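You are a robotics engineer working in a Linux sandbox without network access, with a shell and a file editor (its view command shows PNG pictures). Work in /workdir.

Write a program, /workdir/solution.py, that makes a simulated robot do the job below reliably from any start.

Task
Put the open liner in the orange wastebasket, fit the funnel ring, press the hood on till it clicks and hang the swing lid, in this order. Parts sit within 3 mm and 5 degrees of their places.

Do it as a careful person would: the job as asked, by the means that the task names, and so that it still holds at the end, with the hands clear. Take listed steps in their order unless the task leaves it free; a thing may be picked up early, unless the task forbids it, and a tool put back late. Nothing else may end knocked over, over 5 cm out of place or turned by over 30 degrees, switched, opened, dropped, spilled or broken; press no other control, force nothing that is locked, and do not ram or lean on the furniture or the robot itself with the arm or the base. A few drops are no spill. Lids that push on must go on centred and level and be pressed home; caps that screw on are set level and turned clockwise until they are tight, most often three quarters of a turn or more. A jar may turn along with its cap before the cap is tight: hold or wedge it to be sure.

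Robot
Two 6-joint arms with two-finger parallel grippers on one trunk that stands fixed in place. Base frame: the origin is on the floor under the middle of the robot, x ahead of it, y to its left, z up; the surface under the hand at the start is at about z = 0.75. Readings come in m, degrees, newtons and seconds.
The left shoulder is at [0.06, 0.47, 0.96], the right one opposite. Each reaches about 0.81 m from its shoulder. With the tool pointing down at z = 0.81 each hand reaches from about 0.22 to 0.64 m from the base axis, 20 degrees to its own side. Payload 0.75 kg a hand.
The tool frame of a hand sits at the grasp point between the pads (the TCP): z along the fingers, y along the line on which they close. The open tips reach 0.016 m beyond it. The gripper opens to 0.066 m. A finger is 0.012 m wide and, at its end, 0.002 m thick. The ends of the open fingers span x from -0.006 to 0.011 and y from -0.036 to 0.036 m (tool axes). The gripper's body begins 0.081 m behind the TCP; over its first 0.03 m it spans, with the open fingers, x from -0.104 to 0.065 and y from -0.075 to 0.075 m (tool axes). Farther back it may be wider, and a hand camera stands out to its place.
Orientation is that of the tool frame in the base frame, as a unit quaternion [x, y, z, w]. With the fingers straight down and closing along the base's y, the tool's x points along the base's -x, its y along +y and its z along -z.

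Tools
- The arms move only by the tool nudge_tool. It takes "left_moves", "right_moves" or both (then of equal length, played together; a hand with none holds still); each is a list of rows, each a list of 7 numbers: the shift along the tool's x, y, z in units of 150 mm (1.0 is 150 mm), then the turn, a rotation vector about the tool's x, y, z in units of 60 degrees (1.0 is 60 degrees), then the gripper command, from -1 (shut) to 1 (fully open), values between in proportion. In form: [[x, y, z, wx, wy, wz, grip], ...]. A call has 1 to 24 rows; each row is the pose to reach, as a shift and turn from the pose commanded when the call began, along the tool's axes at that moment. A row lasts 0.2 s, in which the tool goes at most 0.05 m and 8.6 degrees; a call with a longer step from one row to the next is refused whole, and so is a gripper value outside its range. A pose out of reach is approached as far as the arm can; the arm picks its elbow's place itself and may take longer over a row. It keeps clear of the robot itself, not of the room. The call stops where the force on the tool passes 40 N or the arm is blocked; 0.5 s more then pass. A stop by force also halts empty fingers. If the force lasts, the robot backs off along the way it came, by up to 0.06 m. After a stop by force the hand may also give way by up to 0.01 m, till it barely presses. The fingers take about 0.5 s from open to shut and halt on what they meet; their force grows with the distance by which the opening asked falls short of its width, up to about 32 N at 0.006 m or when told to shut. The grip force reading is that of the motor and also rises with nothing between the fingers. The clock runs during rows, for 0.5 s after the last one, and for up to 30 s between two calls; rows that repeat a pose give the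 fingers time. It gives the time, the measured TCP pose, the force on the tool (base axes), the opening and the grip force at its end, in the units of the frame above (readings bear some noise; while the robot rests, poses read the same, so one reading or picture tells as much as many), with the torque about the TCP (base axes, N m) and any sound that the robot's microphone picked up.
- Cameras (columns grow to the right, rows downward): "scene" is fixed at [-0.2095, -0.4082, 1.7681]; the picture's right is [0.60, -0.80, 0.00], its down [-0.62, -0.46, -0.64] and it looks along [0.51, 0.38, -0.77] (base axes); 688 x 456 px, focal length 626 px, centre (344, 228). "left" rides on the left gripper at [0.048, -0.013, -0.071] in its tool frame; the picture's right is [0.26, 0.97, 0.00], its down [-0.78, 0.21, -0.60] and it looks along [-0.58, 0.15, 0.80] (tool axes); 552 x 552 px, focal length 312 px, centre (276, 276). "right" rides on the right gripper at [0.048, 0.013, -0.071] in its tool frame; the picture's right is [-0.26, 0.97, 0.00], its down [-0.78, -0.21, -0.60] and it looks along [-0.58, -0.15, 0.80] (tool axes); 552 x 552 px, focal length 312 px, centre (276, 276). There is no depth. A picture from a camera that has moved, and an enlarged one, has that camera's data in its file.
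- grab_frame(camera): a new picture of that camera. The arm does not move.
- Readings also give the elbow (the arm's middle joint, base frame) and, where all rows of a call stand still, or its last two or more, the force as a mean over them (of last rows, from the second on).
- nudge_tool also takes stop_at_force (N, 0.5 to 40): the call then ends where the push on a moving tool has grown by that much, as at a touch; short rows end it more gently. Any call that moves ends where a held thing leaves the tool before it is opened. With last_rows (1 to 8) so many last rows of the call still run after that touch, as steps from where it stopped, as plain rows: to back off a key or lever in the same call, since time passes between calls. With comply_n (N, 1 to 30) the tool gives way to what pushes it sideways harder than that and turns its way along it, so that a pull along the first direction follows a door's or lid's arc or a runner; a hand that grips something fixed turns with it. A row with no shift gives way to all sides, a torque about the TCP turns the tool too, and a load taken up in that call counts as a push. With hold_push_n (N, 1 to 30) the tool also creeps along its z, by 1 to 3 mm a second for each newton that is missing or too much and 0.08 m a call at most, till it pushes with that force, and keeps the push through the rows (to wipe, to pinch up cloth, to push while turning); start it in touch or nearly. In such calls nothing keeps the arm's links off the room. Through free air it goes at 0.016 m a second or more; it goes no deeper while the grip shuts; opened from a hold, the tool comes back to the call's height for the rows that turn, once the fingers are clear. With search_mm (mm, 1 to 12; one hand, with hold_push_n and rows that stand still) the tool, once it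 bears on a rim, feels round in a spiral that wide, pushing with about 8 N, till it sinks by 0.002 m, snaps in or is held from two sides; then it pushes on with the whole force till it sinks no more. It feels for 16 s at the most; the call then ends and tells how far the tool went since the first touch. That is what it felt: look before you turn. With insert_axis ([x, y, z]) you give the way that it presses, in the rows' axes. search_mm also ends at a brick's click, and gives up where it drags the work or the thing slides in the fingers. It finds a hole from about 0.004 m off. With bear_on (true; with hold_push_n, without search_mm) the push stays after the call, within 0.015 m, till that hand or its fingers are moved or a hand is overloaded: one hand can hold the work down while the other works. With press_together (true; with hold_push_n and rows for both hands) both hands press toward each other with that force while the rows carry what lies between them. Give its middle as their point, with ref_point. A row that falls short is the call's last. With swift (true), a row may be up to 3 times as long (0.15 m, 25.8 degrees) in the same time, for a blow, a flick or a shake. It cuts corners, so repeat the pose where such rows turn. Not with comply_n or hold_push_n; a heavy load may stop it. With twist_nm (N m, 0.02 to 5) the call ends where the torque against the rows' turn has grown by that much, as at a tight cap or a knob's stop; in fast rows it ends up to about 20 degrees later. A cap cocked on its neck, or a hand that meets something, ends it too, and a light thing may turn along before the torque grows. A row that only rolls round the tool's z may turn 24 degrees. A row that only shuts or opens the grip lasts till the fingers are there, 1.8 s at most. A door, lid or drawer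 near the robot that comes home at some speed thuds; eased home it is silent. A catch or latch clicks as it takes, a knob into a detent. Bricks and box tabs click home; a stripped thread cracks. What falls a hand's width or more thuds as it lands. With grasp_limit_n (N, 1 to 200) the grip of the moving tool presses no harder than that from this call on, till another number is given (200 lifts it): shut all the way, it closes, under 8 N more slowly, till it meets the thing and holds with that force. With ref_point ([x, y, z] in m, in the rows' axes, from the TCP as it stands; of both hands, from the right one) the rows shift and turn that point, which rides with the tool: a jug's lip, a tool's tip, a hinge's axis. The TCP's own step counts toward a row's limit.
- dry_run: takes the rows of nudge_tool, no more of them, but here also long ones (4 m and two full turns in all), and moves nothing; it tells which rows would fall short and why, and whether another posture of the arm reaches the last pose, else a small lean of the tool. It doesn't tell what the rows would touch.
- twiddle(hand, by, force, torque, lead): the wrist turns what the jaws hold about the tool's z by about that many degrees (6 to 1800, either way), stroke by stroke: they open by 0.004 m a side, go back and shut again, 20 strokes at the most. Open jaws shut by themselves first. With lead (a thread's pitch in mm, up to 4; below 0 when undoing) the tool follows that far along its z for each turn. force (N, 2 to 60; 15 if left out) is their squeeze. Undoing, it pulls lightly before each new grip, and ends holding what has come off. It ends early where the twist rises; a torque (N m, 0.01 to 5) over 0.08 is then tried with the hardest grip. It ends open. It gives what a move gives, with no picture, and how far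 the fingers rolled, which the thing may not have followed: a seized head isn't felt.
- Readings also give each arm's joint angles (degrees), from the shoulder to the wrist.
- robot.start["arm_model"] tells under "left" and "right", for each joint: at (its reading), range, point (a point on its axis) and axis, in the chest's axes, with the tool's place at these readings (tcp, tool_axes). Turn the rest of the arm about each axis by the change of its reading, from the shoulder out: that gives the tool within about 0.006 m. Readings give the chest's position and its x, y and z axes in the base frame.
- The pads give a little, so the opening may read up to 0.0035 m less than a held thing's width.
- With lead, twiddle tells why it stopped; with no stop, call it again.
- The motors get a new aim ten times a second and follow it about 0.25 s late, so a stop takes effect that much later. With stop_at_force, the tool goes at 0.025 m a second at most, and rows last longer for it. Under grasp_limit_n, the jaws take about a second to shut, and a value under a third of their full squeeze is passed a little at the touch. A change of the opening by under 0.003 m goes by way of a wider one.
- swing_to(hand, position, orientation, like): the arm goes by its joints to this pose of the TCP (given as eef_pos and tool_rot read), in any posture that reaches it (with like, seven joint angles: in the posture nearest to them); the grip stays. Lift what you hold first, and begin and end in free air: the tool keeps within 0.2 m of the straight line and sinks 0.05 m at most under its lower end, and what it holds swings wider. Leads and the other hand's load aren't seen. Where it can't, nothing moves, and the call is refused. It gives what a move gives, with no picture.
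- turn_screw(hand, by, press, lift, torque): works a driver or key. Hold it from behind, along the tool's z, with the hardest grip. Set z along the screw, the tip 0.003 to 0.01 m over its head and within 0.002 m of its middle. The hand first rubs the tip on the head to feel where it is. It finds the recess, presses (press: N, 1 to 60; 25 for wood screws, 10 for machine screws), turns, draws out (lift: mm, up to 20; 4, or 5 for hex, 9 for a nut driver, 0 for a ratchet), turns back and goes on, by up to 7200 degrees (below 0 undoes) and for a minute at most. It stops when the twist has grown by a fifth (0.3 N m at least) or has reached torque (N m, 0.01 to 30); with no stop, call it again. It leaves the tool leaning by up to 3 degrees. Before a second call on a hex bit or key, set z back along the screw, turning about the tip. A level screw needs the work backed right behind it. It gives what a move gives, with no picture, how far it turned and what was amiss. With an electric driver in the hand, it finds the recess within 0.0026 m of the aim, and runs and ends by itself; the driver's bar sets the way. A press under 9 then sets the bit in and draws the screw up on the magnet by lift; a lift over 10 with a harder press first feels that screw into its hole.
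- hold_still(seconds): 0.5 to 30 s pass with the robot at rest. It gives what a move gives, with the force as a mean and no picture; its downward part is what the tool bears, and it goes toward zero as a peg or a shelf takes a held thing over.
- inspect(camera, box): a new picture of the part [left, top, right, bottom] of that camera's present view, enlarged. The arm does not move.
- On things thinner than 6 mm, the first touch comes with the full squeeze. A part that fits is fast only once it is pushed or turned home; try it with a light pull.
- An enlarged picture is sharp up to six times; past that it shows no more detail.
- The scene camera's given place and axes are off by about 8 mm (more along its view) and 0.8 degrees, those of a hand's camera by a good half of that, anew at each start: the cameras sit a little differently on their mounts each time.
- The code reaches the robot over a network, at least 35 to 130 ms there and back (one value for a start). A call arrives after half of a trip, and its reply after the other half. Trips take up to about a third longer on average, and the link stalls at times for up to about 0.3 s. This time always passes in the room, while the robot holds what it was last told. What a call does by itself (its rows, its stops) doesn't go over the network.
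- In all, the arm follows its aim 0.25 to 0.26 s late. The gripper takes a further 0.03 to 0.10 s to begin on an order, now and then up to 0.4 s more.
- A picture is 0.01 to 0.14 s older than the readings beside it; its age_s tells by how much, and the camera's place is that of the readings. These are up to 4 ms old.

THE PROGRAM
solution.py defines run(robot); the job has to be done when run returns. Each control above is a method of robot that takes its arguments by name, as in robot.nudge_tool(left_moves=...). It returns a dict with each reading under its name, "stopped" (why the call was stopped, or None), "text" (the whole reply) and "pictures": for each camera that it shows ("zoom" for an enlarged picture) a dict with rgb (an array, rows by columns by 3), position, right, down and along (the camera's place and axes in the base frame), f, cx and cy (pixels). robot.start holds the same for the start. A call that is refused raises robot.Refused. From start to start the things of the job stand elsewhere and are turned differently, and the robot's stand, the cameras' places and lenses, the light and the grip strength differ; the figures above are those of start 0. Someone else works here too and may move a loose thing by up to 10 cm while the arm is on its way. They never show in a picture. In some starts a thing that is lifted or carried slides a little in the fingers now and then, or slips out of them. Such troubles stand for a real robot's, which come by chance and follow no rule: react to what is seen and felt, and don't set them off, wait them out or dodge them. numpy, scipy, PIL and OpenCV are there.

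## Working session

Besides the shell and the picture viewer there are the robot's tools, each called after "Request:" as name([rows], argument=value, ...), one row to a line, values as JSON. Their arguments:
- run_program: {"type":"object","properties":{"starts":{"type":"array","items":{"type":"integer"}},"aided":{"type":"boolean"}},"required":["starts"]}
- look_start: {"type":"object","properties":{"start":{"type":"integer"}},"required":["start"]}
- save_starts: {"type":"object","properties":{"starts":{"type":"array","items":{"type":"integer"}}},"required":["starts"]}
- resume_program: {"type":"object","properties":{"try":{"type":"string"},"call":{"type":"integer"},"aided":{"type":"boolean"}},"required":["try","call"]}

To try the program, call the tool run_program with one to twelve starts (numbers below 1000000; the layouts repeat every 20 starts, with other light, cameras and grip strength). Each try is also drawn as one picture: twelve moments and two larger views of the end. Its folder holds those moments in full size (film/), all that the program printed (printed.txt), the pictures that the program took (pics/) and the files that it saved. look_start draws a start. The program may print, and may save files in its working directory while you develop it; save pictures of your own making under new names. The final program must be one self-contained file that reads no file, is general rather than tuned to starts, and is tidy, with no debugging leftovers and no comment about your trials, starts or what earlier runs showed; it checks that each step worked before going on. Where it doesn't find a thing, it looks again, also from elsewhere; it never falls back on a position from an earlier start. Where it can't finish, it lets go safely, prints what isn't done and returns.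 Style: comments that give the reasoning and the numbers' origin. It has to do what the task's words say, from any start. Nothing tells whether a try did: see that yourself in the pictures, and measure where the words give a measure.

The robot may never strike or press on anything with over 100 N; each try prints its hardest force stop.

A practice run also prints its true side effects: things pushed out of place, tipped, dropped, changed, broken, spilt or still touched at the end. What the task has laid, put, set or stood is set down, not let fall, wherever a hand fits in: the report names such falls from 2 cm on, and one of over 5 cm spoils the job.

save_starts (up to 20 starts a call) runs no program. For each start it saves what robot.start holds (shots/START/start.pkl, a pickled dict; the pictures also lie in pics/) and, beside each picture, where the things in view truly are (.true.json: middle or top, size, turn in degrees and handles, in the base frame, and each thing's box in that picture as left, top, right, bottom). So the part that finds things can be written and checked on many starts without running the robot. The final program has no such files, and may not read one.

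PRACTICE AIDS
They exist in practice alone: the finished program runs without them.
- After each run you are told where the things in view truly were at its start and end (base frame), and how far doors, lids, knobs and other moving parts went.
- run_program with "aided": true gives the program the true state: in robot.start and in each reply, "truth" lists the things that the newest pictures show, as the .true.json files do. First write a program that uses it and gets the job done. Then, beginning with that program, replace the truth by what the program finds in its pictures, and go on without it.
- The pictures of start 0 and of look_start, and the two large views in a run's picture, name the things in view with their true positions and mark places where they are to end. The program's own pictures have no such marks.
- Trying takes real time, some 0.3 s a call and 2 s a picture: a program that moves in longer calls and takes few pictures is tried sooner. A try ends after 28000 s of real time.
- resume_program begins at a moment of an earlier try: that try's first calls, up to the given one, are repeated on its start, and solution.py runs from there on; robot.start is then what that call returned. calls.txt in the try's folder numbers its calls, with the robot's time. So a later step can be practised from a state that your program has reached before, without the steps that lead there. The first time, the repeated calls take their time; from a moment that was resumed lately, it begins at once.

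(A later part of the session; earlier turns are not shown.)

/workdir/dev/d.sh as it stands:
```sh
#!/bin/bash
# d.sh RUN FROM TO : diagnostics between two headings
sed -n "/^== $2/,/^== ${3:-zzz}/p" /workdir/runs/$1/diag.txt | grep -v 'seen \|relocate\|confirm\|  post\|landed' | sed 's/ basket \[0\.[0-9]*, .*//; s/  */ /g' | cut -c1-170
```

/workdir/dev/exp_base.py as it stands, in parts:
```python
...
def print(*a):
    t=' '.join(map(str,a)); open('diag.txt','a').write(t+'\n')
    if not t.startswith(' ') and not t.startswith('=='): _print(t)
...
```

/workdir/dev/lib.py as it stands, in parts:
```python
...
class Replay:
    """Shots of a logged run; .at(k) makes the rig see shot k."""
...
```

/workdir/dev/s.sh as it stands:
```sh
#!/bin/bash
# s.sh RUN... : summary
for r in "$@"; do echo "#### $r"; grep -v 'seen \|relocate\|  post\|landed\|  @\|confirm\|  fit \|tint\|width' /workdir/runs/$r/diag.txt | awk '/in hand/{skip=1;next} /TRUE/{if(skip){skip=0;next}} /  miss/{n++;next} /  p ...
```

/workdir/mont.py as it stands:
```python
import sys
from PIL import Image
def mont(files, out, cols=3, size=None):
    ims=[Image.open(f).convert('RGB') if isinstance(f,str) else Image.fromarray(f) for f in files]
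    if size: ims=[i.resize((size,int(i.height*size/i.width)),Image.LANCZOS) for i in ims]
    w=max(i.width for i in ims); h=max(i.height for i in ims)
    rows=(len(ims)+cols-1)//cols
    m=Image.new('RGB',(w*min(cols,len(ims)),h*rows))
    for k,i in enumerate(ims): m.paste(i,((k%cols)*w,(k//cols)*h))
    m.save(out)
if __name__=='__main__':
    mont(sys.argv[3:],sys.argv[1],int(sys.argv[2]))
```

Request:
run_program(starts=[120,121,122,123,124,113], aided=true)

```text
start 120: the program ran to its end; ended at 965 s after 473 calls; force stops 0; side effects: none; picture: runs/027_start120/film.png
truly, at the start (base frame, m): open liner middle [0.32, 0.205, 0.808]; desk bin top [0.395, 0.02, 0.754], turned -90.0 degrees; funnel ring middle [0.328, -0.165, 0.762], turned 64.0 degrees; swing lid middle [0.278, 0.473, 0.772], turned -10.0 degrees; basket hood middle [0.351, -0.373, 0.778], turned -87.0 degrees; orange wastebasket middle [0.395, 0.02, 0.825], turned -90.0 degrees; spare bin bag middle [0.562, 0.276, 0.757]; paper cup middle [0.62, 0.12, 0.806], turned -90.0 degrees; empty can middle [0.71, 0.21, 0.807], turned -90.0 degrees
truly, at the end (base frame, m): open liner middle [0.402, -0.028, 0.812]; desk bin top [0.399, -0.026, 0.754], turned -87.0 degrees; funnel ring middle [0.402, -0.026, 0.89], turned -87.0 degrees; swing lid middle [0.278, 0.473, 0.772], turned -10.0 degrees; basket hood middle [0.351, -0.373, 0.778], turned -87.0 degrees; basket leaflet middle [0.466, 0.596, 0.857], turned -87.0 degrees
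truly, parts that move: spray bottle trigger turns from 0 (shut) to 20 (open) degrees: -0 at the start, -0 to -0 on the way, -0 at the end
The funnel ring sits askew; once more.
Trouble: the funnel ring and the basket do not show as they should.
The funnel ring sits askew; once more.
Trouble: the funnel ring and the basket do not show as they should.
The funnel ring sits askew; once more.
Giving up: the funnel ring is not in place after 5 tries.
Not done: funnel ring, hood, swing lid
cpu 114

start 121: the program ran to its end; ended at 732 s after 370 calls; force stops 0; side effects: none; picture: runs/027_start121/film.png
truly, at the start (base frame, m): open liner middle [0.37, 0.205, 0.808]; desk bin top [0.398, 0.026, 0.754], turned 124.0 degrees; funnel ring middle [0.388, -0.171, 0.762], turned -1.0 degrees; swing lid middle [0.345, 0.347, 0.772], turned -95.0 degrees; basket hood middle [0.466, -0.353, 0.778], turned 171.0 degrees; orange wastebasket middle [0.398, 0.026, 0.825], turned 124.0 degrees; spare bin bag middle [0.612, 0.276, 0.757]; paper cup middle [0.67, 0.12, 0.806], turned -90.0 degrees; empty can middle [0.76, 0.21, 0.807], turned -90.0 degrees
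truly, at the end (base frame, m): open liner middle [0.398, 0.026, 0.812]; funnel ring middle [0.398, 0.026, 0.89], turned 124.0 degrees; swing lid middle [0.398, 0.026, 0.931], turned -56.0 degrees; basket hood middle [0.398, 0.026, 0.916], turned -56.0 degrees; basket leaflet middle [0.519, 0.595, 0.857], turned -82.0 degrees
truly, parts that move: spray bottle trigger turns from 0 (shut) to 20 (open) degrees: -0 at the start, -0 to -0 on the way, -0 at the end
Trouble: the funnel ring is not in the fingers.
Done.
cpu 82

start 122: the program ran to its end; ended at 679 s after 332 calls; force stops 0; side effects: none; picture: runs/027_start122/film.png
truly, at the start (base frame, m): open liner middle [0.37, 0.155, 0.808]; funnel ring middle [0.405, -0.25, 0.762], turned -119.0 degrees; swing lid middle [0.414, 0.287, 0.772], turned -8.0 degrees; basket hood middle [0.412, -0.466, 0.778], turned 66.0 degrees; orange wastebasket middle [0.445, -0.03, 0.825], turned -90.0 degrees; spare bin bag middle [0.612, 0.226, 0.757]; paper cup middle [0.67, 0.07, 0.806], turned -90.0 degrees
truly, at the end (base frame, m): open liner middle [0.442, -0.03, 0.813]; funnel ring middle [0.445, -0.032, 0.89], turned -89.0 degrees; swing lid middle [0.445, -0.032, 0.931], turned -89.0 degrees; basket hood middle [0.445, -0.031, 0.916], turned 91.0 degrees; basket leaflet middle [0.524, 0.526, 0.857], turned -88.0 degrees
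truly, parts that move: spray bottle trigger turns from 0 (shut) to 20 (open) degrees: -0 at the start, -0 to -0 on the way, -0 at the end
Done.
cpu 78

start 123: the program ran to its end; ended at 184 s after 87 calls; force stops 0; side effects: none; picture: runs/027_start123/film.png
truly, at the start (base frame, m): open liner middle [0.47, 0.055, 0.808]; funnel ring middle [0.545, -0.322, 0.762], turned -2.0 degrees; swing lid middle [0.426, 0.306, 0.772], turned 95.0 degrees; basket hood middle [0.504, -0.537, 0.778], turned -53.0 degrees; orange wastebasket middle [0.484, -0.098, 0.825], turned 159.0 degrees; spare bin bag middle [0.712, 0.126, 0.757]
truly, at the end (base frame, m): open liner middle [0.43, 0.071, 0.808]; funnel ring middle [0.545, -0.322, 0.762], turned -2.0 degrees; swing lid middle [0.426, 0.306, 0.772], turned 95.0 degrees; basket hood middle [0.504, -0.537, 0.778], turned -53.0 degrees; orange wastebasket middle [0.484, -0.098, 0.825], turned 159.0 degrees
Trouble: the liner is not where it was.
Trouble: a move ended early (out of reach).
Trouble: a move ended early (out of reach).
Trouble: a move ended early (out of reach).
Trouble: a move ended early (out of reach).
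Giving up: the liner is not in place after 5 tries.
The hands are not parked: a move ended early (out of reach).
Not done: liner, funnel ring, hood, swing lid
cpu 32

start 124: the program ran to its end; ended at 1302 s after 678 calls; force stops 0; side effects: none; picture: runs/027_start124/film.png
truly, at the start (base frame, m): open liner middle [0.37, 0.105, 0.808]; funnel ring middle [0.366, -0.226, 0.762], turned 178.0 degrees; swing lid middle [0.341, 0.304, 0.772], turned 94.0 degrees; basket hood middle [0.383, -0.398, 0.778], turned -19.0 degrees; orange wastebasket middle [0.433, -0.065, 0.825], turned 178.0 degrees; sponge middle [0.65, -0.44, 0.766]
truly, at the end (base frame, m): open liner middle [0.44, -0.052, 0.813]; funnel ring middle [0.439, -0.063, 0.891], turned -1.0 degrees; swing lid middle [0.341, 0.304, 0.772], turned 94.0 degrees; basket hood middle [0.383, -0.398, 0.778], turned -19.0 degrees; basket leaflet middle [0.517, 0.477, 0.857], turned -80.0 degrees
truly, parts that move: spray bottle trigger turns from 0 (shut) to 20 (open) degrees: -0 at the start, -0 to -0 on the way, -0 at the end
The liner sits askew; once more.
The liner sits askew; once more.
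The funnel ring sits askew; once more.
The funnel ring sits askew; once more.
Trouble: the funnel ring and the basket do not show as they should.
The funnel ring sits askew; once more.
The funnel ring sits askew; once more.
Giving up: the funnel ring is not in place after 5 tries.
Not done: funnel ring, hood, swing lid
cpu 148

start 113: the program ran to its end; ended at 940 s after 497 calls; force stops 0; side effects: none; picture: runs/027_start113/film.png
truly, at the start (base frame, m): open liner middle [0.37, 0.055, 0.808]; desk bin top [0.404, -0.097, 0.754], turned -169.0 degrees; funnel ring middle [0.407, -0.354, 0.762], turned -143.0 degrees; swing lid middle [0.364, 0.17, 0.772], turned 2.0 degrees; basket hood middle [0.404, -0.568, 0.778], turned 159.0 degrees; orange wastebasket middle [0.404, -0.097, 0.825], turned -169.0 degrees; spare bin bag middle [0.612, 0.126, 0.757]
truly, at the end (base frame, m): funnel ring middle [0.401, -0.104, 0.89], turned 11.0 degrees; swing lid middle [0.402, -0.104, 0.931], turned 11.0 degrees; basket hood middle [0.401, -0.104, 0.916], turned -169.0 degrees; basket leaflet middle [0.467, 0.442, 0.857], turned -91.0 degrees
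The liner sits askew; once more.
Trouble: the liner cannot be lined up.
Done.
cpu 105
```

```bash
cd /workdir; dev/s.sh 027_start120 027_start124
```

```text
#### 027_start120
== liner ['l 48,46/0 l 0 t -4 c2'] 46.3
(5 looks) sits [1.6 0.2 0.3 | -0.0 -0.3 -3.4]
 TRUE liner [ -2. 0. -13.] yaw tilt 0 0.886
== funnel ring ['r 0,47/40 l 0 t 999 c18'] 168.7
(2 looks) went in [-0.4 0.9 2.8 | -0.1 -0.0 -0.0] highest 3.0 [1.1, 3.7, 1.2]
 sits [-1.9 9.9 6.6 | 5.1 0.1 -0.3]
 TRUE funnel ring [ 3. -9. 71.] yaw 0.0 tilt 5 0 
== nudge left 9.9 [5.2 -33.0 15.4 | 0.0 8.0 -0.0] 289.8
 TRUE funnel ring [ 4. -4. 68.] yaw 0.0 tilt 4 0 
 TRUE funnel ring [ 4. -3. 66.] yaw 0.0 tilt 3 0 
 sits [-3.1 4.8 3.0 | 3.5 2.2 0.3]
 TRUE funnel ring [ 4. -3. 67.] yaw 0.0 tilt 4 0 
== nudge left 4.0 [5.2 -33.0 15.4 | 0.0 8.0 -0.0] 339.2
 TRUE funnel ring [ 4. -3. 67.] yaw 0.0 tilt 4 0 
 TRUE funnel ring [ 5. -3. 66.] yaw 0.0 tilt 2 0 
 sits [-3.1 4.8 2.5 | 3.3 2.4 0.3]
 TRUE funnel ring [ 4. -3. 67.] yaw 0.0 tilt 4 0 
== nudge left 3.8 [5.2 -33.0 15.4 | 0.0 8.0 -0.0] 396.4
 TRUE funnel ring [ 5. -3. 66.] yaw 0.0 tilt 5 1 
 TRUE funnel ring [ 4. -2. 67.] yaw 1.0 tilt 1 0 
 sits [-1.7 3.8 3.4 | 1.6 0.2 0.1]
 TRUE funnel ring [ 4. -4. 67.] yaw 1.0 tilt 1 0 
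== nudge left 3.6 [5.2 -33.0 15.4 | 0.0 8.0 -0.0] 451.1
 TRUE funnel ring [ 3. -2. 67.] yaw 1.0 tilt 2 0 
 TRUE funnel ring [ 3. -2. 67.] yaw 0.0 tilt 2 0 
 sits [-0.9 4.1 3.5 | 1.8 0.1 0.0]
 TRUE funnel ring [ 2. -4. 67.] yaw 1.0 tilt 1 0 
The funnel ring sits askew; once more.
== funnel ring ['l 60,0/40 l 0 t -0 c1'] 506.7
Trouble: the funnel ring and the basket do not show as they should.
 sits [3.6 4.5 0.5 | 2.2 -2.7 0.3]
 TRUE funnel ring [-3.1 -3.9 66. ] yaw 0.0 tilt 4 0 
== funnel ring ['l 60,0/40 l 0 t -0 c1'] 631.7
(2 looks) went in [1.4 0.8 1.0 | -0.6 -1.1 -1.2] highest 3.1 [2.1, -1.9, 0.8]
 sits [9.3 -0.5 6.5 | -0.5 -4.4 -0.0]
 TRUE funnel ring [-9. 1.3 71. ] yaw 0.0 tilt 4 0 
== nudge left 9.4 [-5.2 -33.0 15.4 | -12.6 -0.0 179.6] 736.0
 TRUE funnel ring [-1.9 2.1 71. ] yaw 1.0 tilt 4 0 
 TRUE funnel ring [-2. 1.1 71. ] yaw 1.0 tilt 4 0 
 sits [1.8 -1.1 6.0 | -0.5 -4.4 0.7]
 TRUE funnel ring [-2. 1.1 71. ] yaw 1.0 tilt 4 0 
The funnel ring sits askew; once more.
== funnel ring ['l 60,0/40 l 0 t -1 c1'] 790.3
Trouble: the funnel ring and the basket do not show as they should.
 sits [2.8 -2.3 -1.2 | -0.8 0.3 -0.3]
 TRUE funnel ring [-3.8 3.2 66. ] yaw 0.0 tilt 1 0 
== nudge left 3.2 [-5.2 -33.0 15.4 | -12.6 -0.0 179.6] 906.5
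 TRUE funnel ring [ 0.2 3. 66. ] yaw 0.0 tilt 0 0 
 TRUE funnel ring [ 0.2 3. 65. ] yaw 0.0 tilt 0 0 
 sits [-0.1 -2.0 -3.0 | 0.2 0.7 -0.0]
 TRUE funnel ring [ 0.2 3. 65. ] yaw 0.0 tilt 0 0 
The funnel ring sits askew; once more.
Giving up: the funnel ring is not in place after 5 tries.
Not done: funnel ring, hood, swing lid
cpu 114
#### 027_start124
== liner ['r -35,46/0 l32 t -95 c19'] 46.7
(4 looks) sits [6.6 -7.7 -0.6 | -0.0 0.3 0.1]
 TRUE liner [ 7.2 -6.8 -13. ] yaw tilt 0 0.886
The liner sits askew; once more.
== liner ['r 48,46/0 l 0 t -0 c1'] 171.1
(3 looks) sits [0.3 -8.0 -0.5 | 0.1 0.0 0.3]
 TRUE liner [ 0.2 -7. -13. ] yaw tilt 0 0.886
The liner sits askew; once more.
== liner ['r 48,46/0 l 0 t -0 c1'] 271.7
(6 looks) sits [-3.8 -1.2 -0.3 | -0.0 -0.1 -2.3]
 TRUE liner [ -4. 0.9 -13. ] yaw tilt 0 0.886
== funnel ring ['r 65,0/30 l 8 t 999 c20'] 401.0
(2 looks) went in [-0.4 0.3 2.9 | -0.5 0.2 0.1] highest 3.7 [3.3, 5.6, -0.1]
 sits [-1.8 -2.0 4.2 | 0.2 -0.2 -0.3]
 TRUE funnel ring [-3.1 1.9 65. ] yaw 0.0 tilt 0 0 
The funnel ring sits askew; once more.
== funnel ring ['l 0,47/40 l 0 t 0 c0'] 520.3
(2 looks) went in [1.1 1.2 4.7 | 1.1 -0.7 -0.4] highest 6.7 [-4.4, 3.9, -0.3]
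 sits [-1.6 0.5 3.3 | 8.6 0.2 -0.3]
 TRUE funnel ring [-2. -0.1 65. ] yaw 0.0 tilt 0 0 
== nudge right 2.7 [-7.3 -33.0 14.6 | -25.1 -0.0 178.2] 660.5
 TRUE funnel ring [-2. 0.9 65. ] yaw 0.0 tilt 1 1 
 TRUE funnel ring [-3. 0.9 65. ] yaw 0.0 tilt 1 1 
 sits [-2.0 0.9 6.2 | 2.5 -0.3 0.3]
 TRUE funnel ring [-3. -0.1 65. ] yaw 0.0 tilt 0 0 
== nudge right 2.7 [7.3 -33.0 14.6 | 0.0 16.0 0.0] 703.2
 TRUE funnel ring [-0.9 -2. 66. ] yaw -1.0 tilt 0 0 
 TRUE funnel ring [-0.9 -2. 66. ] yaw -1.0 tilt 0 0 
 sits [-0.6 -0.5 6.5 | 1.0 -0.2 -0.3]
 TRUE funnel ring [-0.9 -2. 66. ] yaw -1.0 tilt 0 0 
The funnel ring sits askew; once more.
== funnel ring ['r 0,47/40 l 0 t 0 c0'] 756.5
Trouble: the funnel ring and the basket do not show as they should.
 sits [-4.2 6.1 2.5 | 4.9 3.7 0.1]
 TRUE funnel ring [-3.1 3.9 66. ] yaw 0.0 tilt 6 0 
== nudge right 4.4 [5.2 -33.0 15.4 | 0.0 8.0 -0.0] 880.4
 TRUE funnel ring [-4.1 2.9 66. ] yaw 0.0 tilt 6 1 
 TRUE funnel ring [-3.1 3.9 66. ] yaw 0.0 tilt 6 0 
 sits [-4.1 6.1 2.2 | 4.3 3.5 0.2]
 TRUE funnel ring [-3.1 3.9 66. ] yaw 0.0 tilt 6 0 
== nudge right 2.6 [9.2 -33.0 13.4 | -0.0 24.0 -0.0] 927.4
 TRUE funnel ring [-3.1 3.9 67. ] yaw 0.0 tilt 6 0 
 TRUE funnel ring [-4.1 3.9 67. ] yaw 0.0 tilt 6 0 
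 sits [-4.2 5.7 1.5 | 4.0 3.8 -0.1]
 TRUE funnel ring [-4.1 3.9 66. ] yaw 0.0 tilt 5 0 
The funnel ring sits askew; once more.
== funnel ring ['r 0,47/40 l 0 t -0 c0'] 983.0
(2 looks) went in [-0.9 -0.3 3.5 | 0.5 0.5 -0.3] highest 4.7 [-2.6, -1.3, -0.5]
 sits [-5.3 13.7 7.6 | 10.8 4.6 -0.2]
 TRUE funnel ring [-4.2 11.9 72. ] yaw 0.0 tilt 12 0 
== nudge right 11.1 [5.2 -33.0 15.4 | 0.0 8.0 -0.0] 1084.4
 TRUE funnel ring [-5.1 4.9 72. ] yaw 1.0 tilt 11 0 
 TRUE funnel ring [-4.1 4.9 68. ] yaw 0.0 tilt 9 0 
 sits [-4.7 6.2 2.9 | 7.2 5.3 -0.3]
 TRUE funnel ring [-4.1 4.9 68. ] yaw 0.0 tilt 9 0 
== nudge right 3.0 [9.2 -33.0 13.4 | -0.0 24.0 -0.0] 1137.7
 TRUE funnel ring [-3.1 4.9 68. ] yaw 0.0 tilt 10 0 
 TRUE funnel ring [-3.1 4.9 67. ] yaw 0.0 tilt 7 0 
 sits [-5.4 5.8 1.9 | 5.8 5.0 0.0]
 TRUE funnel ring [-4.1 4.9 66. ] yaw 0.0 tilt 8 0 
== nudge right 3.5 [9.2 -33.0 13.4 | -0.0 24.0 -0.0] 1192.6
 TRUE funnel ring [-3.1 5.9 66. ] yaw 0.0 tilt 8 0 
 TRUE funnel ring [-3.1 4.9 66. ] yaw 0.0 tilt 7 1 
 sits [-5.5 5.7 1.8 | 5.7 5.1 0.0]
 TRUE funnel ring [-5.1 3.9 66. ] yaw 0.0 tilt 8 0 
== nudge right 3.3 [5.2 -33.0 15.4 | 0.0 8.0 0.0] 1243.1
 TRUE funnel ring [-5.1 3.9 66. ] yaw 0.0 tilt 8 1 
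 TRUE funnel ring [-5.1 3.9 67. ] yaw 0.0 tilt 8 0 
 sits [-5.3 5.7 1.7 | 5.8 5.1 -0.0]
 TRUE funnel ring [-5.1 4.9 66. ] yaw 0.0 tilt 8 0 
The funnel ring sits askew; once more.
Giving up: the funnel ring is not in place after 5 tries.
Not done: funnel ring, hood, swing lid
cpu 148
```

```bash
cd /workdir; dev/s.sh 027_start121 027_start122 027_start113; tail -32 runs/027_start123/diag.txt | cut -c1-160
```

```text
#### 027_start121
== liner ['l 60,35/0 l 0 t 31 c3'] 47.1
(4 looks) sits [-1.1 -0.9 -0.2 | -0.1 -0.1 0.3]
 TRUE liner [ -0.6 -0.8 -13. ] yaw tilt 0 0.886
== funnel ring ['r 20,52/30 l 8 t -55 c9'] 158.5
Trouble: the funnel ring is not in the fingers.
 !! 103 nudge_tool thud None
== funnel ring ['r 0,50/35 l16 t 999 c10'] 243.5
(2 looks) went in [0.7 -0.1 2.7 | 0.7 -0.2 0.1] highest 3.6 [-1.6, 0.0, -0.3]
 sits [0.9 5.6 6.2 | 4.6 -0.2 -0.0]
 TRUE funnel ring [-0.8 4.2 70. ] yaw 0.0 tilt 5 0 
== nudge left 5.4 [1.5 -33.0 16.2 | 25.1 0.0 178.2] 346.0
 TRUE funnel ring [-0.3 1.4 70. ] yaw 0.0 tilt 4 0 
 TRUE funnel ring [ 0.3 2.2 70. ] yaw 0.0 tilt 5 0 
 sits [0.7 2.4 1.0 | 0.2 -0.1 0.4]
 TRUE funnel ring [-1.1 1.9 65. ] yaw 0.0 tilt 0 0 
== nudge left 2.6 [1.5 -33.0 16.2 | 25.1 0.0 178.2] 397.0
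 TRUE funnel ring [-1.4 -0.3 65. ] yaw 0.0 tilt 0 0 
 TRUE funnel ring [ 0. 0. 65.] yaw 0.0 tilt 0 0 
 sits [0.9 -0.6 0.9 | 0.1 -0.1 -0.1]
 TRUE funnel ring [ 0. 0. 65.] yaw 0.0 tilt 0 0 
== hood ['r 61,0/0 l16 t 133 c2'] 447.3
(2 looks) went in [-2.1 3.3 -1.0 | 0.1 0.4 -0.2] highest -0.2 [1.4, 3.1, -1.2]
 sits [0.7 -0.4 3.4 | -0.2 0.0 0.0]
 TRUE hood [ 0. 0. 92.] yaw 0.0 tilt 0 0 
 press [55.0 -57.0 18.0 | -11.8 17.0 -49.8] [-55.0 57.0 18.0 | -10.0 3.3 142.9]
 push 0.5 [-3.7, 3.5, 7.5] [-4.1, -4.7, 4.0] [ 1.9 -1.8 6.4] [1.7 1.6 4.1]
 !! 310 nudge_tool snap None
 push 0.75 [-3.6, 3.4, 5.7] [3.5, 2.3, 6.9] [ 2.2 -1.6 5.3] [1.9 1.7 3.2]
== swing lid ['l 0,0/0 l16 t 38 c5'] 617.8
(2 looks) went in [-0.8 0.1 1.0 | 0.3 0.4 -0.1] highest 1.6 [-0.1, -1.0, -0.8]
 sits [0.9 0.2 1.3 | -0.4 -0.3 0.4]
 TRUE swing lid [ 0. 0. 106.] yaw 0.0 tilt 0 0 
Done.
cpu 82
#### 027_start122
== liner ['l 39,46/0 l24 t -3 c10'] 45.9
(4 looks) sits [0.5 0.7 -0.1 | -0.1 -0.4 -1.3]
 TRUE liner [ -2. 0. -13.] yaw tilt 0 0.886
== funnel ring ['r 0,47/40 l 0 t 29 c3'] 155.2
(2 looks) went in [1.6 0.2 3.1 | 1.0 -0.0 -0.7] highest 4.3 [2.1, 3.3, 0.5]
 sits [-1.1 10.7 5.6 | 4.9 -0.1 -0.4]
 TRUE funnel ring [ 2. -10. 71.] yaw 0.0 tilt 5 0 
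== nudge right 10.5 [-5.2 -33.0 15.4 | -12.6 -0.0 179.6] 263.9
 TRUE funnel ring [ 2. -1. 68.] yaw -1.0 tilt 2 0 
 TRUE funnel ring [ 2. -0. 66.] yaw -1.0 tilt 0 0 
 sits [0.6 1.1 1.7 | 0.4 0.0 -0.8]
 TRUE funnel ring [ 2. -0. 65.] yaw -1.0 tilt 0 0 
== hood ['r 61,0/0 l 8 t 23 c0'] 314.4
(2 looks) went in [2.0 2.8 -0.3 | 1.7 -1.4 -0.3] highest 3.5 [3.3, 6.7, 0.8]
 sits [-0.2 1.4 3.3 | -0.1 -0.2 0.3]
 TRUE hood [ 0. 0. 92.] yaw 0.0 tilt 0 0 
 press [55.0 -57.0 18.0 | -2.7 31.9 9.3] [-55.0 57.0 18.0 | -23.7 17.3 165.5]
 push 0.5 [1.5, 0.0, 7.4] [1.6, 0.6, 5.2] [ 2.4 -1.4 8.6] [3.2 2.4 5.2]
 !! 245 nudge_tool snap None
 push 0.75 [4.6, -2.9, 11.5] [1.7, 2.1, 4.5] [ 2.4 -0.8 8.5] [2.8 2.2 3.8]
 resync [-1.99771726 0.13823203 0.40801535 0.12569504 -0.06129345 -1.43590242]
== swing lid ['l 0,0/0 l 8 t 7 c0', 'l 0,0/0 l40 t 999 c9'] 486.8
(2 looks) went in [-2.2 -0.3 0.1 | -0.4 0.5 0.2] highest 0.9 [5.9, -4.5, 0.0]
 sits [-1.6 -0.1 1.2 | -0.0 0.4 0.2]
 TRUE swing lid [ 1. -0. 106.] yaw 0.0 tilt 0 0 
 resync [ 1.63922659 -0.34891085 0.04576981 -0.34579486 0.24575315 0.84013544]
Done.
cpu 78
#### 027_start113
== liner ['r -42,46/0 l16 t -82 c9'] 44.7
(6 looks) sits [-2.7 2.2 -0.3 | 0.0 -0.0 1.2]
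 TRUE liner [ 2.8 -1.6 -13. ] yaw tilt 0 0.886
The liner sits askew; once more.
== liner ['r 48,46/-8 l 0 t -1 c4'] 176.2
(8 looks)Trouble: the liner cannot be lined up.
 sits [-5.6 -4.4 -0.3 | -0.0 0.0 -3.2]
 TRUE liner [ 4. 4.2 -13. ] yaw tilt 0 0.886
== liner ['r -48,46/-8 l 0 t 3 c5'] 409.2
(6 looks) sits [-2.6 -5.1 -0.0 | -0.0 -0.2 -0.2]
 TRUE liner [ 2.1 5.7 -13. ] yaw tilt 0 0.886
== funnel ring ['r 0,50/35 l16 t 999 c8'] 565.6
(2 looks) went in [0.3 0.3 1.5 | 0.2 0.2 -0.3] highest 2.0 [-2.8, -1.0, 0.5]
 sits [-0.6 -0.6 0.2 | -0.4 -0.0 -0.8]
 TRUE funnel ring [ 0. 0. 65.] yaw -1.0 tilt 0 0 
== hood ['r 61,0/0 l 0 t 32 c0'] 682.3
(2 looks) went in [-1.4 2.8 -0.6 | -0.4 0.3 -0.4] highest 0.3 [1.4, 1.9, -0.7]
 sits [0.7 2.4 4.4 | 0.3 0.2 -0.6]
 press [0.0 57.0 18.0 | -21.2 27.1 74.1] [0.0 -57.0 18.0 | 38.6 -0.3 -117.3]
 push 0.75 [0.5, 0.9, 6.7] [-2.0, -1.9, 6.9] [ 2.1 -2.2 7.5] [3.4 1.6 7.6]
 !! 440 nudge_tool snap None
 push 1.0 [3.1, -0.8, 12.7] [0.0, -0.7, 10.4] [ 1.9 -2.1 6.8] [3.3 1.5 6.5]
== swing lid ['l 0,0/0 l40 t 9 c8'] 840.3
(2 looks) went in [0.2 -0.4 1.2 | -0.4 -0.4 -0.1] highest 1.9 [0.3, -0.9, 0.4]
 sits [0.0 0.0 1.0 | 0.7 0.1 0.0]
 TRUE swing lid [ -1. 0.2 106. ] yaw 0.0 tilt 1 0 
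Done.
cpu 105
  @ 36 take_stock
  seen left liner 5 [-0.0 0.0 -1.8 | 0.4 0.9 0.0]
  seen right wastebasket 2 [-1.3 -0.9 -6.3 | 0.3 -0.7 0.3]
== liner ['l -48,46/0 l24 t  30 c7', 'r 60,-21/0 l32 t  58 c22'] 105.6
  @ 49 pick
  confirm 0.83/95 [1.8 1.3 3.3 | -0.9 0.5 0.2]
  confirm 1.00/86 [0.5 0.2 1.4 | -0.1 0.3 0.4]
  confirm 1.00/64 [0.3 -0.1 1.0 | 0.0 -0.0 0.2]
  landed [-0.9 0.7 2.0 | -0.2 -0.2 0.2]
  width 0.0016 30.1
  @ 65 release
  seen left liner 6 [0.0 0.0 -1.3 | 1.0 -0.5 0.0]
  relocate 0.90/325 [2.8 -0.7 0.0 | -0.0 -0.0 0.7]
  seen left wastebasket 2 [0.1 -0.4 2.6 | -0.1 0.2 0.4]
  post [ 297. -232.  444.]
  relocate 0.81/263 [4.6 -3.8 0.0 | 0.0 0.0 0.5]
  relocate 0.81/263 [4.7 -3.8 0.0 | 0.0 0.0 0.5]
  relocate 0.87/263 [1.6 -3.5 0.0 | 0.0 -0.0 0.5]
  seen left wastebasket 2 [0.7 -0.8 4.2 | 0.4 0.1 0.3]
  post [351.  43. 345.]
  @ 81 pick
Trouble: a move ended early (out of reach).
  @ 83 take_stock
Trouble: a move ended early (out of reach).
  @ 84 take_stock
Trouble: a move ended early (out of reach).
  @ 85 take_stock
Trouble: a move ended early (out of reach).
Giving up: the liner is not in place after 5 tries.
The hands are not parked: a move ended early (out of reach).
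Not done: liner, funnel ring, hood, swing lid
cpu 32
```

```bash
cd /workdir; dev/d.sh 027_start124 liner funnel | grep -v 'tint\|  @' | cut -c1-150 | head -90
```

```text
== liner ['r -35,46/0 l32 t -95 c19'] 46.7
 @ 23 pick
 width 0.0014 21.9
 @ 37 insert
 fit 1 of 1 0.81/210 0.84/201 0.78/246 0.78/172 cam [0.2 -0.1 -0.2 | 0.0 0.0 -0.1] basket [0.3 0.1 0.0 | -0.0 0.1 0.0]
 in hand [-4.1 27.5 -7.4 | 14.2 -0.8 -4.1] at [-5.3 27.9 177.3 | 14.3 -0.5 -3.9] 0.0014
 TRUE liner [ 6.5 -14.8 161. ] yaw tilt 0 1.071
 miss [-5.3 28.7 13.4 | 11.3 -0.6 -3.9]
 fit 1 of 1 0.91/217 0.77/173 0.81/253 0.83/198 cam [0.2 -0.9 0.6 | 0.0 -0.1 -0.1] basket [0.2 0.0 0.0 | -0.0 0.1 0.1]
 in hand [-5.4 34.0 -7.2 | 17.7 0.5 -6.4] at [-1.1 5.3 163.4 | 6.5 1.2 -2.9] 0.0014
 TRUE liner [ 0.9 2. 149. ] yaw tilt 0 1.053
 miss [-1.1 5.4 0.8 | 3.5 1.1 -2.9]
 fit 1 of 1 0.73/245 0.80/198 0.83/248 0.85/172 cam [0.1 1.1 -0.1 | -0.2 0.1 -0.4] basket [0.0 0.0 -0.0 | -0.0 0.1 -0.0]
 in hand [-6.6 35.2 -6.4 | 17.3 1.2 -8.2] at [-0.5 1.5 161.8 | 2.4 0.4 -1.8] 0.0014
 TRUE liner [ 0.9 2. 146. ] yaw tilt 0 1.049
 miss [-0.5 1.5 -0.6 | -0.6 0.3 -1.8]
 fit 1 of 1 0.82/128 0.90/272 0.75/59 0.86/216 cam [0.2 -1.1 0.6 | 0.1 0.0 0.0] basket [0.6 -2.3 0.3 | -0.3 0.2 -0.2]
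 in hand [-6.2 36.4 -8.8 | 17.3 1.3 -8.6] at [0.6 -0.9 3.8 | 2.9 0.3 -0.2] 0.0014
 TRUE liner [-1.1 3. -8. ] yaw tilt 0 0.895
 miss [0.6 -1.0 -2.0 | -0.1 0.3 -0.3]
 @ 74 release
 @ 78 inspect
 fit 1 of 1 0.97/64 0.85/344 0.96/98 0.78/317 cam [-0.0 -0.2 0.2 | 0.1 0.0 -0.0] basket [-0.9 0.8 0.3 | 0.1 -0.2 -0.0]
 sits [6.6 -7.7 -0.6 | -0.0 0.3 0.1]
 TRUE liner [ 7.2 -6.8 -13. ] yaw tilt 0 0.886
The liner sits askew; once more.
== liner ['r 48,46/0 l 0 t -0 c1'] 171.1
 @ 93 pick
 width 0.0012 21.9
 @ 108 insert
 fit 1 of 1 0.86/252 0.80/173 0.96/276 0.91/209 cam [0.0 -0.1 0.0 | 0.1 -0.0 -0.0] basket [-0.0 -0.1 -0.0 | 0.0 0.0 -0.0]
 in hand [5.6 6.7 -1.0 | 3.9 -0.9 3.0] at [6.2 2.7 181.3 | 3.9 -0.4 2.7] 0.0013
 TRUE liner [ 5. 0.2 167. ] yaw tilt 0 1.069
 miss [6.2 3.7 18.8 | 0.9 -0.3 2.7]
 fit 1 of 1 0.94/277 0.91/201 0.87/252 0.81/175 cam [-0.3 0.2 0.1 | 0.0 0.0 -0.1] basket [0.0 0.0 -0.0 | 0.0 0.0 -0.0]
 in hand [5.0 7.1 -1.0 | 3.9 -1.0 2.0] at [-1.8 0.5 162.7 | 3.0 0.1 -1.1] 0.0012
 TRUE liner [ -0.9 -2. 148. ] yaw tilt 0 1.051
 miss [-1.8 0.5 0.3 | 0.0 0.0 -1.1]
 fit 1 of 1 0.80/86 0.84/305 0.89/82 0.84/263 cam [0.2 -0.3 0.2 | 0.1 0.0 0.1] basket [-0.7 -0.6 0.1 | -0.1 0.2 0.1]
 in hand [5.9 6.4 -2.5 | 4.0 -1.2 1.8] at [0.9 -0.3 3.7 | 3.2 -0.3 -0.4] 0.0012
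 TRUE liner [-0.9 -3. -9. ] yaw tilt 0 0.893
 miss [0.9 -0.3 -2.2 | 0.2 -0.3 -0.4]
 @ 134 release
 @ 138 inspect
 fit 1 of 1 0.98/91 0.83/285 0.98/92 0.75/322 cam [-0.0 -0.2 0.7 | -0.1 0.0 -0.0] basket [0.2 0.6 0.2 | 0.0 -0.0 -0.1]
 sits [0.3 -8.0 -0.5 | 0.1 0.0 0.3]
 TRUE liner [ 0.2 -7. -13. ] yaw tilt 0 0.886
The liner sits askew; once more.
== liner ['r 48,46/0 l 0 t -0 c1'] 271.7
 @ 153 pick
 width 0.0016 22.1
 @ 171 insert
 fit 1 of 1 0.87/252 0.79/173 0.99/277 0.88/205 cam [0.3 -0.1 -0.3 | 0.1 0.0 -0.0] basket [-0.0 -0.0 -0.0 | 0.0 0.0 -0.0]
 in hand [4.6 8.7 -0.8 | 5.1 -0.8 2.1] at [5.7 7.3 173.7 | 5.5 -1.7 2.0] 0.0016
 TRUE liner [ 4.9 3.2 159. ] yaw tilt 0 1.063
 miss [5.7 7.9 11.0 | 2.5 -1.6 2.0]
 fit 1 of 1 0.93/276 0.89/201 0.94/252 0.85/175 cam [-0.2 0.3 0.5 | -0.0 0.1 -0.1] basket [0.1 -0.0 -0.0 | 0.0 0.0 -0.0]
 in hand [2.6 12.5 -1.3 | 5.0 -0.9 -1.2] at [-1.6 5.9 160.1 | 3.2 -0.3 -3.1] 0.0016
 TRUE liner [ -1.1 3. 146. ] yaw tilt 0 1.049
 miss [-1.6 5.8 -2.5 | 0.2 -0.4 -3.1]
 fit 1 of 1 0.86/253 0.83/173 0.86/269 0.91/200 cam [0.4 -0.0 -0.0 | 0.1 -0.0 -0.0] basket [0.0 0.0 -0.0 | 0.0 0.0 0.0]
 in hand [2.3 12.9 -2.0 | 5.8 -1.5 -1.8] at [0.6 0.6 161.8 | 3.6 -0.8 -0.7] 0.0016
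 TRUE liner [ 1.1 -3. 148. ] yaw tilt 0 1.05
 miss [0.6 0.6 -0.5 | 0.6 -0.8 -0.7]
 fit 1 of 1 0.91/82 0.82/267 0.82/85 0.81/306 cam [0.3 -0.5 0.2 | -0.1 0.1 0.1] basket [-0.6 -0.3 0.1 | -0.2 0.1 0.1]
 in hand [4.9 11.0 -3.5 | 5.7 -1.5 -1.4] at [3.0 -1.5 3.6 | 3.0 -0.2 0.0] 0.0014
 TRUE liner [ 2.2 -4.9 -9. ] yaw tilt 0 0.894
 miss [3.0 -1.5 -2.1 | -0.0 -0.2 0.0]
 fit 1 of 1 0.80/87 0.81/307 0.74/88 0.82/266 cam [-0.1 -0.1 0.2 | 0.1 -0.0 0.1] basket [0.1 -0.0 -0.0 | -0.0 0.0 0.0]
 in hand [6.8 10.4 -2.3 | 5.9 -1.7 -1.2] at [1.6 -0.9 6.9 | 3.1 -0.3 0.3] 0.0013
 TRUE liner [-1.9 -2.1 -6. ] yaw tilt 0 0.896
 miss [1.6 -0.7 1.1 | 0.1 -0.3 0.3]
 fit 1 of 1 0.89/87 0.83/265 0.83/86 0.82/307 cam [0.3 -0.5 0.2 | -0.1 0.1 0.0] basket [0.1 -0.1 0.0 | -0.0 0.0 0.0]
 in hand [5.4 10.4 -2.1 | 5.9 -1.7 -1.6] at [-0.9 -0.8 5.4 | 2.9 -0.1 -0.2] 0.0013
 TRUE liner [-1.9 -2.1 -8. ] yaw tilt 0 0.895
 miss [-0.9 -0.8 -0.4 | -0.1 -0.1 -0.2]
 @ 220 release
 @ 224 inspect
 fit 1 of 1 0.98/96 0.75/322 1.00/97 0.80/283 cam [-0.6 0.2 -0.3 | 0.1 0.0 0.1] basket [0.1 0.0 0.1 | 0.0 -0.1 0.0]
 sits [-3.8 -1.2 -0.3 | -0.0 -0.1 -2.3]
 TRUE liner [ -4. 0.9 -13. ] yaw tilt 0 0.886
 @ 231 complete
== funnel ring ['r 65,0/30 l 8 t 999 c20'] 401.0
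```

```bash
cd /workdir/dev; python3 - <<'E'
from lib import *
R=Replay('027_start123')
for i in range(76,86):
    n,kw,r=R.log[i]
    print(i,n,{k:len(v) if hasattr(v,'__len__') else v for k,v in kw.items()},r.get('right_eef_pos'),r.get('right_joint angles'),r.get('left_eef_pos'))
for i in (82,83,84): print(R.log[i][2]['text'][:700],'\n')
print(R.start['arm_model']['right']['range'])
E
```

```text
76 nudge_tool {'left_moves': 15} [0.238, -0.4431, 1.1388] [5.9, -31.3, 0.0, 103.6, 2.5, 108.0, 30.6] [0.343, 0.148, 1.1577]
77 hold_still {'seconds': 0.5} [0.238, -0.4431, 1.1388] [5.9, -31.3, 0.0, 103.6, 2.5, 108.0, 30.6] [0.3424, 0.148, 1.1573]
78 inspect {'camera': 4, 'box': 4} None None None
79 nudge_tool {'left_moves': 8} [0.238, -0.4431, 1.1389] [5.9, -31.3, 0.0, 103.6, 2.5, 108.0, 30.6] [0.2341, -0.0343, 1.07]
80 hold_still {'seconds': 0.5} [0.238, -0.4431, 1.1389] [5.9, -31.3, 0.0, 103.6, 2.5, 108.0, 30.6] [0.2348, -0.0344, 1.0711]
81 inspect {'camera': 4, 'box': 4} None None None
82 nudge_tool {'right_moves': 4} [0.2375, -0.4434, 1.1389] [6.0, -31.3, 0.0, 103.6, 2.4, 108.1, 62.7] [0.2348, -0.0346, 1.0713]
83 nudge_tool {'right_moves': 21} [0.342, -0.0354, 1.0945] [65.7, 20.7, 0.0, 59.7, -23.2, 82.9, 57.0] [0.2349, -0.0349, 1.0716]
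84 nudge_tool {'left_moves': 23} [0.3421, -0.0353, 1.0946] [65.7, 20.7, 0.0, 59.7, -23.2, 82.9, 57.0] [0.2348, -0.0351, 1.072]
85 nudge_tool {'left_moves': 24} [0.3421, -0.0352, 1.0947] [65.7, 20.7, 0.0, 59.7, -23.2, 82.9, 57.0] [0.2348, -0.0352, 1.0721]
time_s: 177.0
left_eef_pos: [0.2348, -0.0346, 1.0713]
left_tool_rot: [0.244, 0.892, 0.0, 0.381]
left_contact_force: [-0.3, 7.8, -2.7]
left_moment: [0.01, 0.09, -0.06]
left_gripper_width: 0.0661
left_grasp_force: 0.1
left_joint angles: [85.2, 22.4, 0.0, 68.0, -43.0, 75.8, 60.4]
left_elbow: [0.074, 0.3011, 1.2149]
right_eef_pos: [0.2375, -0.4434, 1.1389]
right_tool_rot: [0.47, 0.883, 0.015, -0.013]
right_contact_force: [1.1, 0.0, -0.2]
right_moment: [-0.04, 0.12, 0.06]
right_gripper_width: 0.0259
right_grasp_force: 0.1
right_joint angles: [6.0, -31.3, 0.0, 103.6, 2.4, 108.1, 62.7]
right_elbow: [-0.0449, -0.4811, 1.247]
right joints allow a turn about the tool's z of: [110.0, -230.0]
chest posi 

time_s: 180.9
left_eef_pos: [0.2349, -0.0349, 1.0716]
left_tool_rot: [0.243, 0.892, -0.001, 0.381]
left_contact_force: [-0.2, 8.1, -1.8]
left_moment: [0.05, 0.08, -0.09]
left_gripper_width: 0.0661
left_grasp_force: 0.2
left_joint angles: [85.2, 22.4, 0.0, 67.9, -43.0, 75.8, 60.4]
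left_elbow: [0.074, 0.3011, 1.2149]
right_eef_pos: [0.342, -0.0354, 1.0945]
right_tool_rot: [-0.068, 0.967, 0.029, 0.246]
right_contact_force: [-4.8, -10.4, -4.8]
right_moment: [-0.07, 0.12, -0.1]
right_gripper_width: 0.0259
right_grasp_force: 0.0
right_joint angles: [65.7, 20.7, 0.0, 59.7, -23.2, 82.9, 57.0]
right_elbow: [0.1259, -0.3231, 1.22]
right hand out of reach, approached as far as the arm can: row 17 (row  

time_s: 181.8
left_eef_pos: [0.2348, -0.0351, 1.072]
left_tool_rot: [0.243, 0.892, -0.001, 0.381]
left_contact_force: [-0.5, 10.4, -3.3]
left_moment: [-0.03, 0.06, -0.06]
left_gripper_width: 0.0661
left_grasp_force: 0.0
left_joint angles: [85.2, 22.5, 0.0, 67.7, -43.0, 75.8, 60.4]
left_elbow: [0.074, 0.3011, 1.2149]
left hand out of reach, approached as far as the arm can: row 1 (row 1: the arm would meet the other arm; short by 0.029 m and 0.0 degrees)
right_eef_pos: [0.3421, -0.0353, 1.0946]
right_tool_rot: [-0.068, 0.967, 0.029, 0.246]
right_contact_force: [-4.2, -10.9, -4.2]
right_moment: [-0.04, 0.14, -0.13]
right_gripper_width: 0.0259
right_grasp_force: 0.2
right_joint angles: [65.7, 2 

[[-175.0, 175.0], [-104.0, 70.0], [0.0, 0.0], [2.0, 178.0], [-175.0, 175.0], [-105.0, 126.0], [-175.0, 175.0]]
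```

```bash
cd /workdir; cat dev/exp11.py; grep -n '  @ .* release' runs/027_start12[024]/diag.txt runs/027_start113/diag.txt runs/026_start119/diag.txt | cut -c1-80; dev/d.sh 027_start113 liner funnel | grep -v 'tint\|  @\| fit\|width' | cut -c1-150 | head -70
```

```text
def main(robot):
    job,_=resume(robot,('024_start112',263)); job.nudges=0
    job.inspect(RING)
    try:
        for s in (RING,HOOD,LID): job.complete(s)
    except Trouble as t: print('giving up',t)
    job.put_back()
TRIES=2
runs/027_start120/diag.txt:55:  @ 79 release
runs/027_start120/diag.txt:94:  @ 141 release
runs/027_start120/diag.txt:159:  @ 293 release
runs/027_start120/diag.txt:197:  @ 357 release
runs/027_start120/diag.txt:236:  @ 428 release
runs/027_start122/diag.txt:50:  @ 73 release
runs/027_start122/diag.txt:89:  @ 131 release
runs/027_start122/diag.txt:144:  @ 216 release
runs/027_start122/diag.txt:171:  @ 264 release
runs/027_start122/diag.txt:206:  @ 320 release
runs/027_start124/diag.txt:52:  @ 74 release
runs/027_start124/diag.txt:88:  @ 134 release
runs/027_start124/diag.txt:140:  @ 220 release
runs/027_start124/diag.txt:182:  @ 281 release
runs/027_start124/diag.txt:224:  @ 347 release
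runs/027_start124/diag.txt:276:  @ 447 release
runs/027_start124/diag.txt:331:  @ 564 release
runs/027_start113/diag.txt:62:  @ 90 release
runs/027_start113/diag.txt:125:  @ 192 release
runs/027_start113/diag.txt:180:  @ 298 release
runs/027_start113/diag.txt:217:  @ 357 release
runs/027_start113/diag.txt:264:  @ 411 release
runs/027_start113/diag.txt:317:  @ 485 release
runs/026_start119/diag.txt:60:  @ 98 release
runs/026_start119/diag.txt:97:  @ 156 release
runs/026_start119/diag.txt:191:  @ 333 release
runs/026_start119/diag.txt:256:  @ 437 release
== liner ['r -42,46/0 l16 t -82 c9'] 44.7
 @ 23 pick
 @ 40 insert
 in hand [-1.3 21.4 -6.1 | 8.7 -0.7 0.4] at [-1.4 18.3 176.8 | 8.3 -1.0 0.1] 0.0014
 TRUE liner [ 2.2 -9.6 162. ] yaw tilt 0 1.067
 miss [-1.4 19.1 13.5 | 5.3 -1.0 0.2]
 in hand [0.2 23.6 -5.8 | 9.5 -0.8 1.9] at [1.9 2.8 162.3 | 4.0 -0.1 1.5] 0.0014
 TRUE liner [ -2.8 1.6 148. ] yaw tilt 0 1.05
 miss [1.9 2.9 -0.1 | 1.0 -0.1 1.5]
 in hand [0.9 22.9 -6.2 | 9.5 -0.8 1.9] at [2.2 -0.4 6.2 | 3.0 -0.1 -0.0] 0.0014
 TRUE liner [-1. 5.3 -8. ] yaw tilt 0 0.893
 miss [2.2 -0.3 0.4 | -0.0 -0.1 -0.0]
 in hand [0.3 21.0 -8.2 | 9.5 -0.9 2.2] at [-0.8 -3.0 4.9 | 2.7 0.1 0.4] 0.0014
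 TRUE liner [ 1. 4.9 -7. ] yaw tilt 0 0.894
 miss [-0.8 -2.9 -0.7 | -0.3 0.1 0.4]
 in hand [-0.0 19.6 -8.9 | 9.4 -0.9 2.3] at [-0.5 -2.2 5.5 | 2.9 0.0 -0.1] 0.0014
 TRUE liner [ 0.8 3.9 -6. ] yaw tilt 0 0.895
 miss [-0.5 -2.2 -0.2 | -0.1 0.0 -0.1]
 in hand [0.1 19.2 -9.6 | 9.3 -0.9 2.3] at [-0.3 -0.7 5.4 | 3.0 0.1 -0.1] 0.0014
 TRUE liner [ 0.4 2. -6. ] yaw tilt 0 0.896
 miss [-0.3 -0.7 -0.4 | -0.0 0.1 -0.1]
 @ 90 release
 @ 94 inspect
 sits [-2.7 2.2 -0.3 | 0.0 -0.0 1.2]
 TRUE liner [ 2.8 -1.6 -13. ] yaw tilt 0 0.886
The liner sits askew; once more.
== liner ['r 48,46/-8 l 0 t -1 c4'] 176.2
 @ 109 pick
 @ 123 insert
 in hand [-5.1 -18.4 -8.0 | -10.4 1.2 4.6] at [-6.4 -21.0 173.5 | -10.1 1.5 4.8] 0.0014
 TRUE liner [ 6.4 6.9 156. ] yaw tilt 0 1.065
 miss [-6.4 -21.6 10.1 | -7.1 1.4 4.8]
 in hand [-3.0 -21.1 -9.2 | -13.0 0.8 2.9] at [3.1 -3.2 160.8 | -5.5 -0.2 -1.8] 0.0014
 TRUE liner [ -1.6 -2.8 146. ] yaw tilt 0 1.05
 miss [3.1 -3.1 -1.7 | -2.5 -0.2 -1.8]
 in hand [-2.1 -21.6 -8.7 | -12.8 0.5 1.7] at [0.9 0.5 163.4 | -2.5 -0.2 -1.2] 0.0011
 TRUE liner [ 0.4 -3.1 149. ] yaw tilt 0 1.05
 miss [0.9 0.4 1.1 | 0.5 -0.1 -1.2]
 in hand [-5.3 -20.5 -9.6 | -12.9 0.7 1.8] at [-2.1 1.6 5.5 | -3.3 -0.2 0.0] 0.0011
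 TRUE liner [-1.4 -1.8 -9. ] yaw tilt 0 0.893
 miss [-2.1 1.5 -0.6 | -0.3 -0.2 0.0]
 in hand [-5.1 -17.7 -9.7 | -13.0 0.7 1.6] at [1.3 1.8 7.1 | -3.4 -0.2 -0.1] 0.0011
 TRUE liner [-3.9 0.8 -8. ] yaw tilt 0 0.894
 miss [1.3 2.1 -6.1 | -0.4 -0.2 -0.1]
 in hand [-4.9 -12.7 -8.3 | -13.0 0.6 1.3] at [-0.2 5.4 15.7 | -2.9 -0.1 -0.0] 0.0011
 TRUE liner [-3.4 3.7 -2. ] yaw tilt 0 0.9
 miss [-0.2 5.4 -0.8 | 0.1 -0.1 -0.0]
 in hand [-5.4 -8.3 -9.8 | -13.2 0.7 1.2] at [-0.3 5.6 16.2 | -3.0 0.0 -0.0] 0.0011
 TRUE liner [-3.8 6.8 0. ] yaw tilt 0 0.901
 miss [-0.3 5.5 -0.4 | -0.0 0.0 -0.0]
 in hand [-6.3 -4.6 -11.4 | -13.3 0.8 1.4] at [-0.1 4.9 16.1 | -3.3 0.0 -0.7] 0.0011
 TRUE liner [-2.8 5.8 1. ] yaw tilt 0 0.903
 miss [-0.1 4.9 -0.5 | -0.3 0.1 -0.7]
Trouble: the liner cannot be lined up.
 @ 187 take_stock
 @ 192 release
 @ 208 inspect
 sits [-5.6 -4.4 -0.3 | -0.0 0.0 -3.2]
 TRUE liner [ 4. 4.2 -13. ] yaw tilt 0 0.886
== liner ['r -48,46/-8 l 0 t 3 c5'] 409.2
 @ 225 pick
 @ 248 insert
 in hand [-14.9 32.0 -7.8 | 18.6 -0.5 -8.0] at [-9.5 37.2 175.2 | 18.8 -0.5 -7.8] 0.0014
 TRUE liner [ 12.8 -17.8 159. ] yaw tilt 0 1.071
 miss [-9.5 37.9 10.9 | 15.8 -0.7 -7.8]
 in hand [-7.4 40.1 -3.7 | 17.4 -0.5 -1.1] at [6.3 9.0 164.6 | 1.6 1.1 7.3] 0.0014
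 TRUE liner [ -8.8 -8.5 150. ] yaw tilt 0 1.051
 miss [6.3 9.2 1.8 | -1.4 1.3 7.3]
 in hand [-7.8 40.6 -3.1 | 18.1 -0.2 1.2] at [0.7 0.5 162.0 | 3.6 0.8 2.4] 0.0014
 TRUE liner [ -1.4 3.3 147. ] yaw tilt 0 1.048
```

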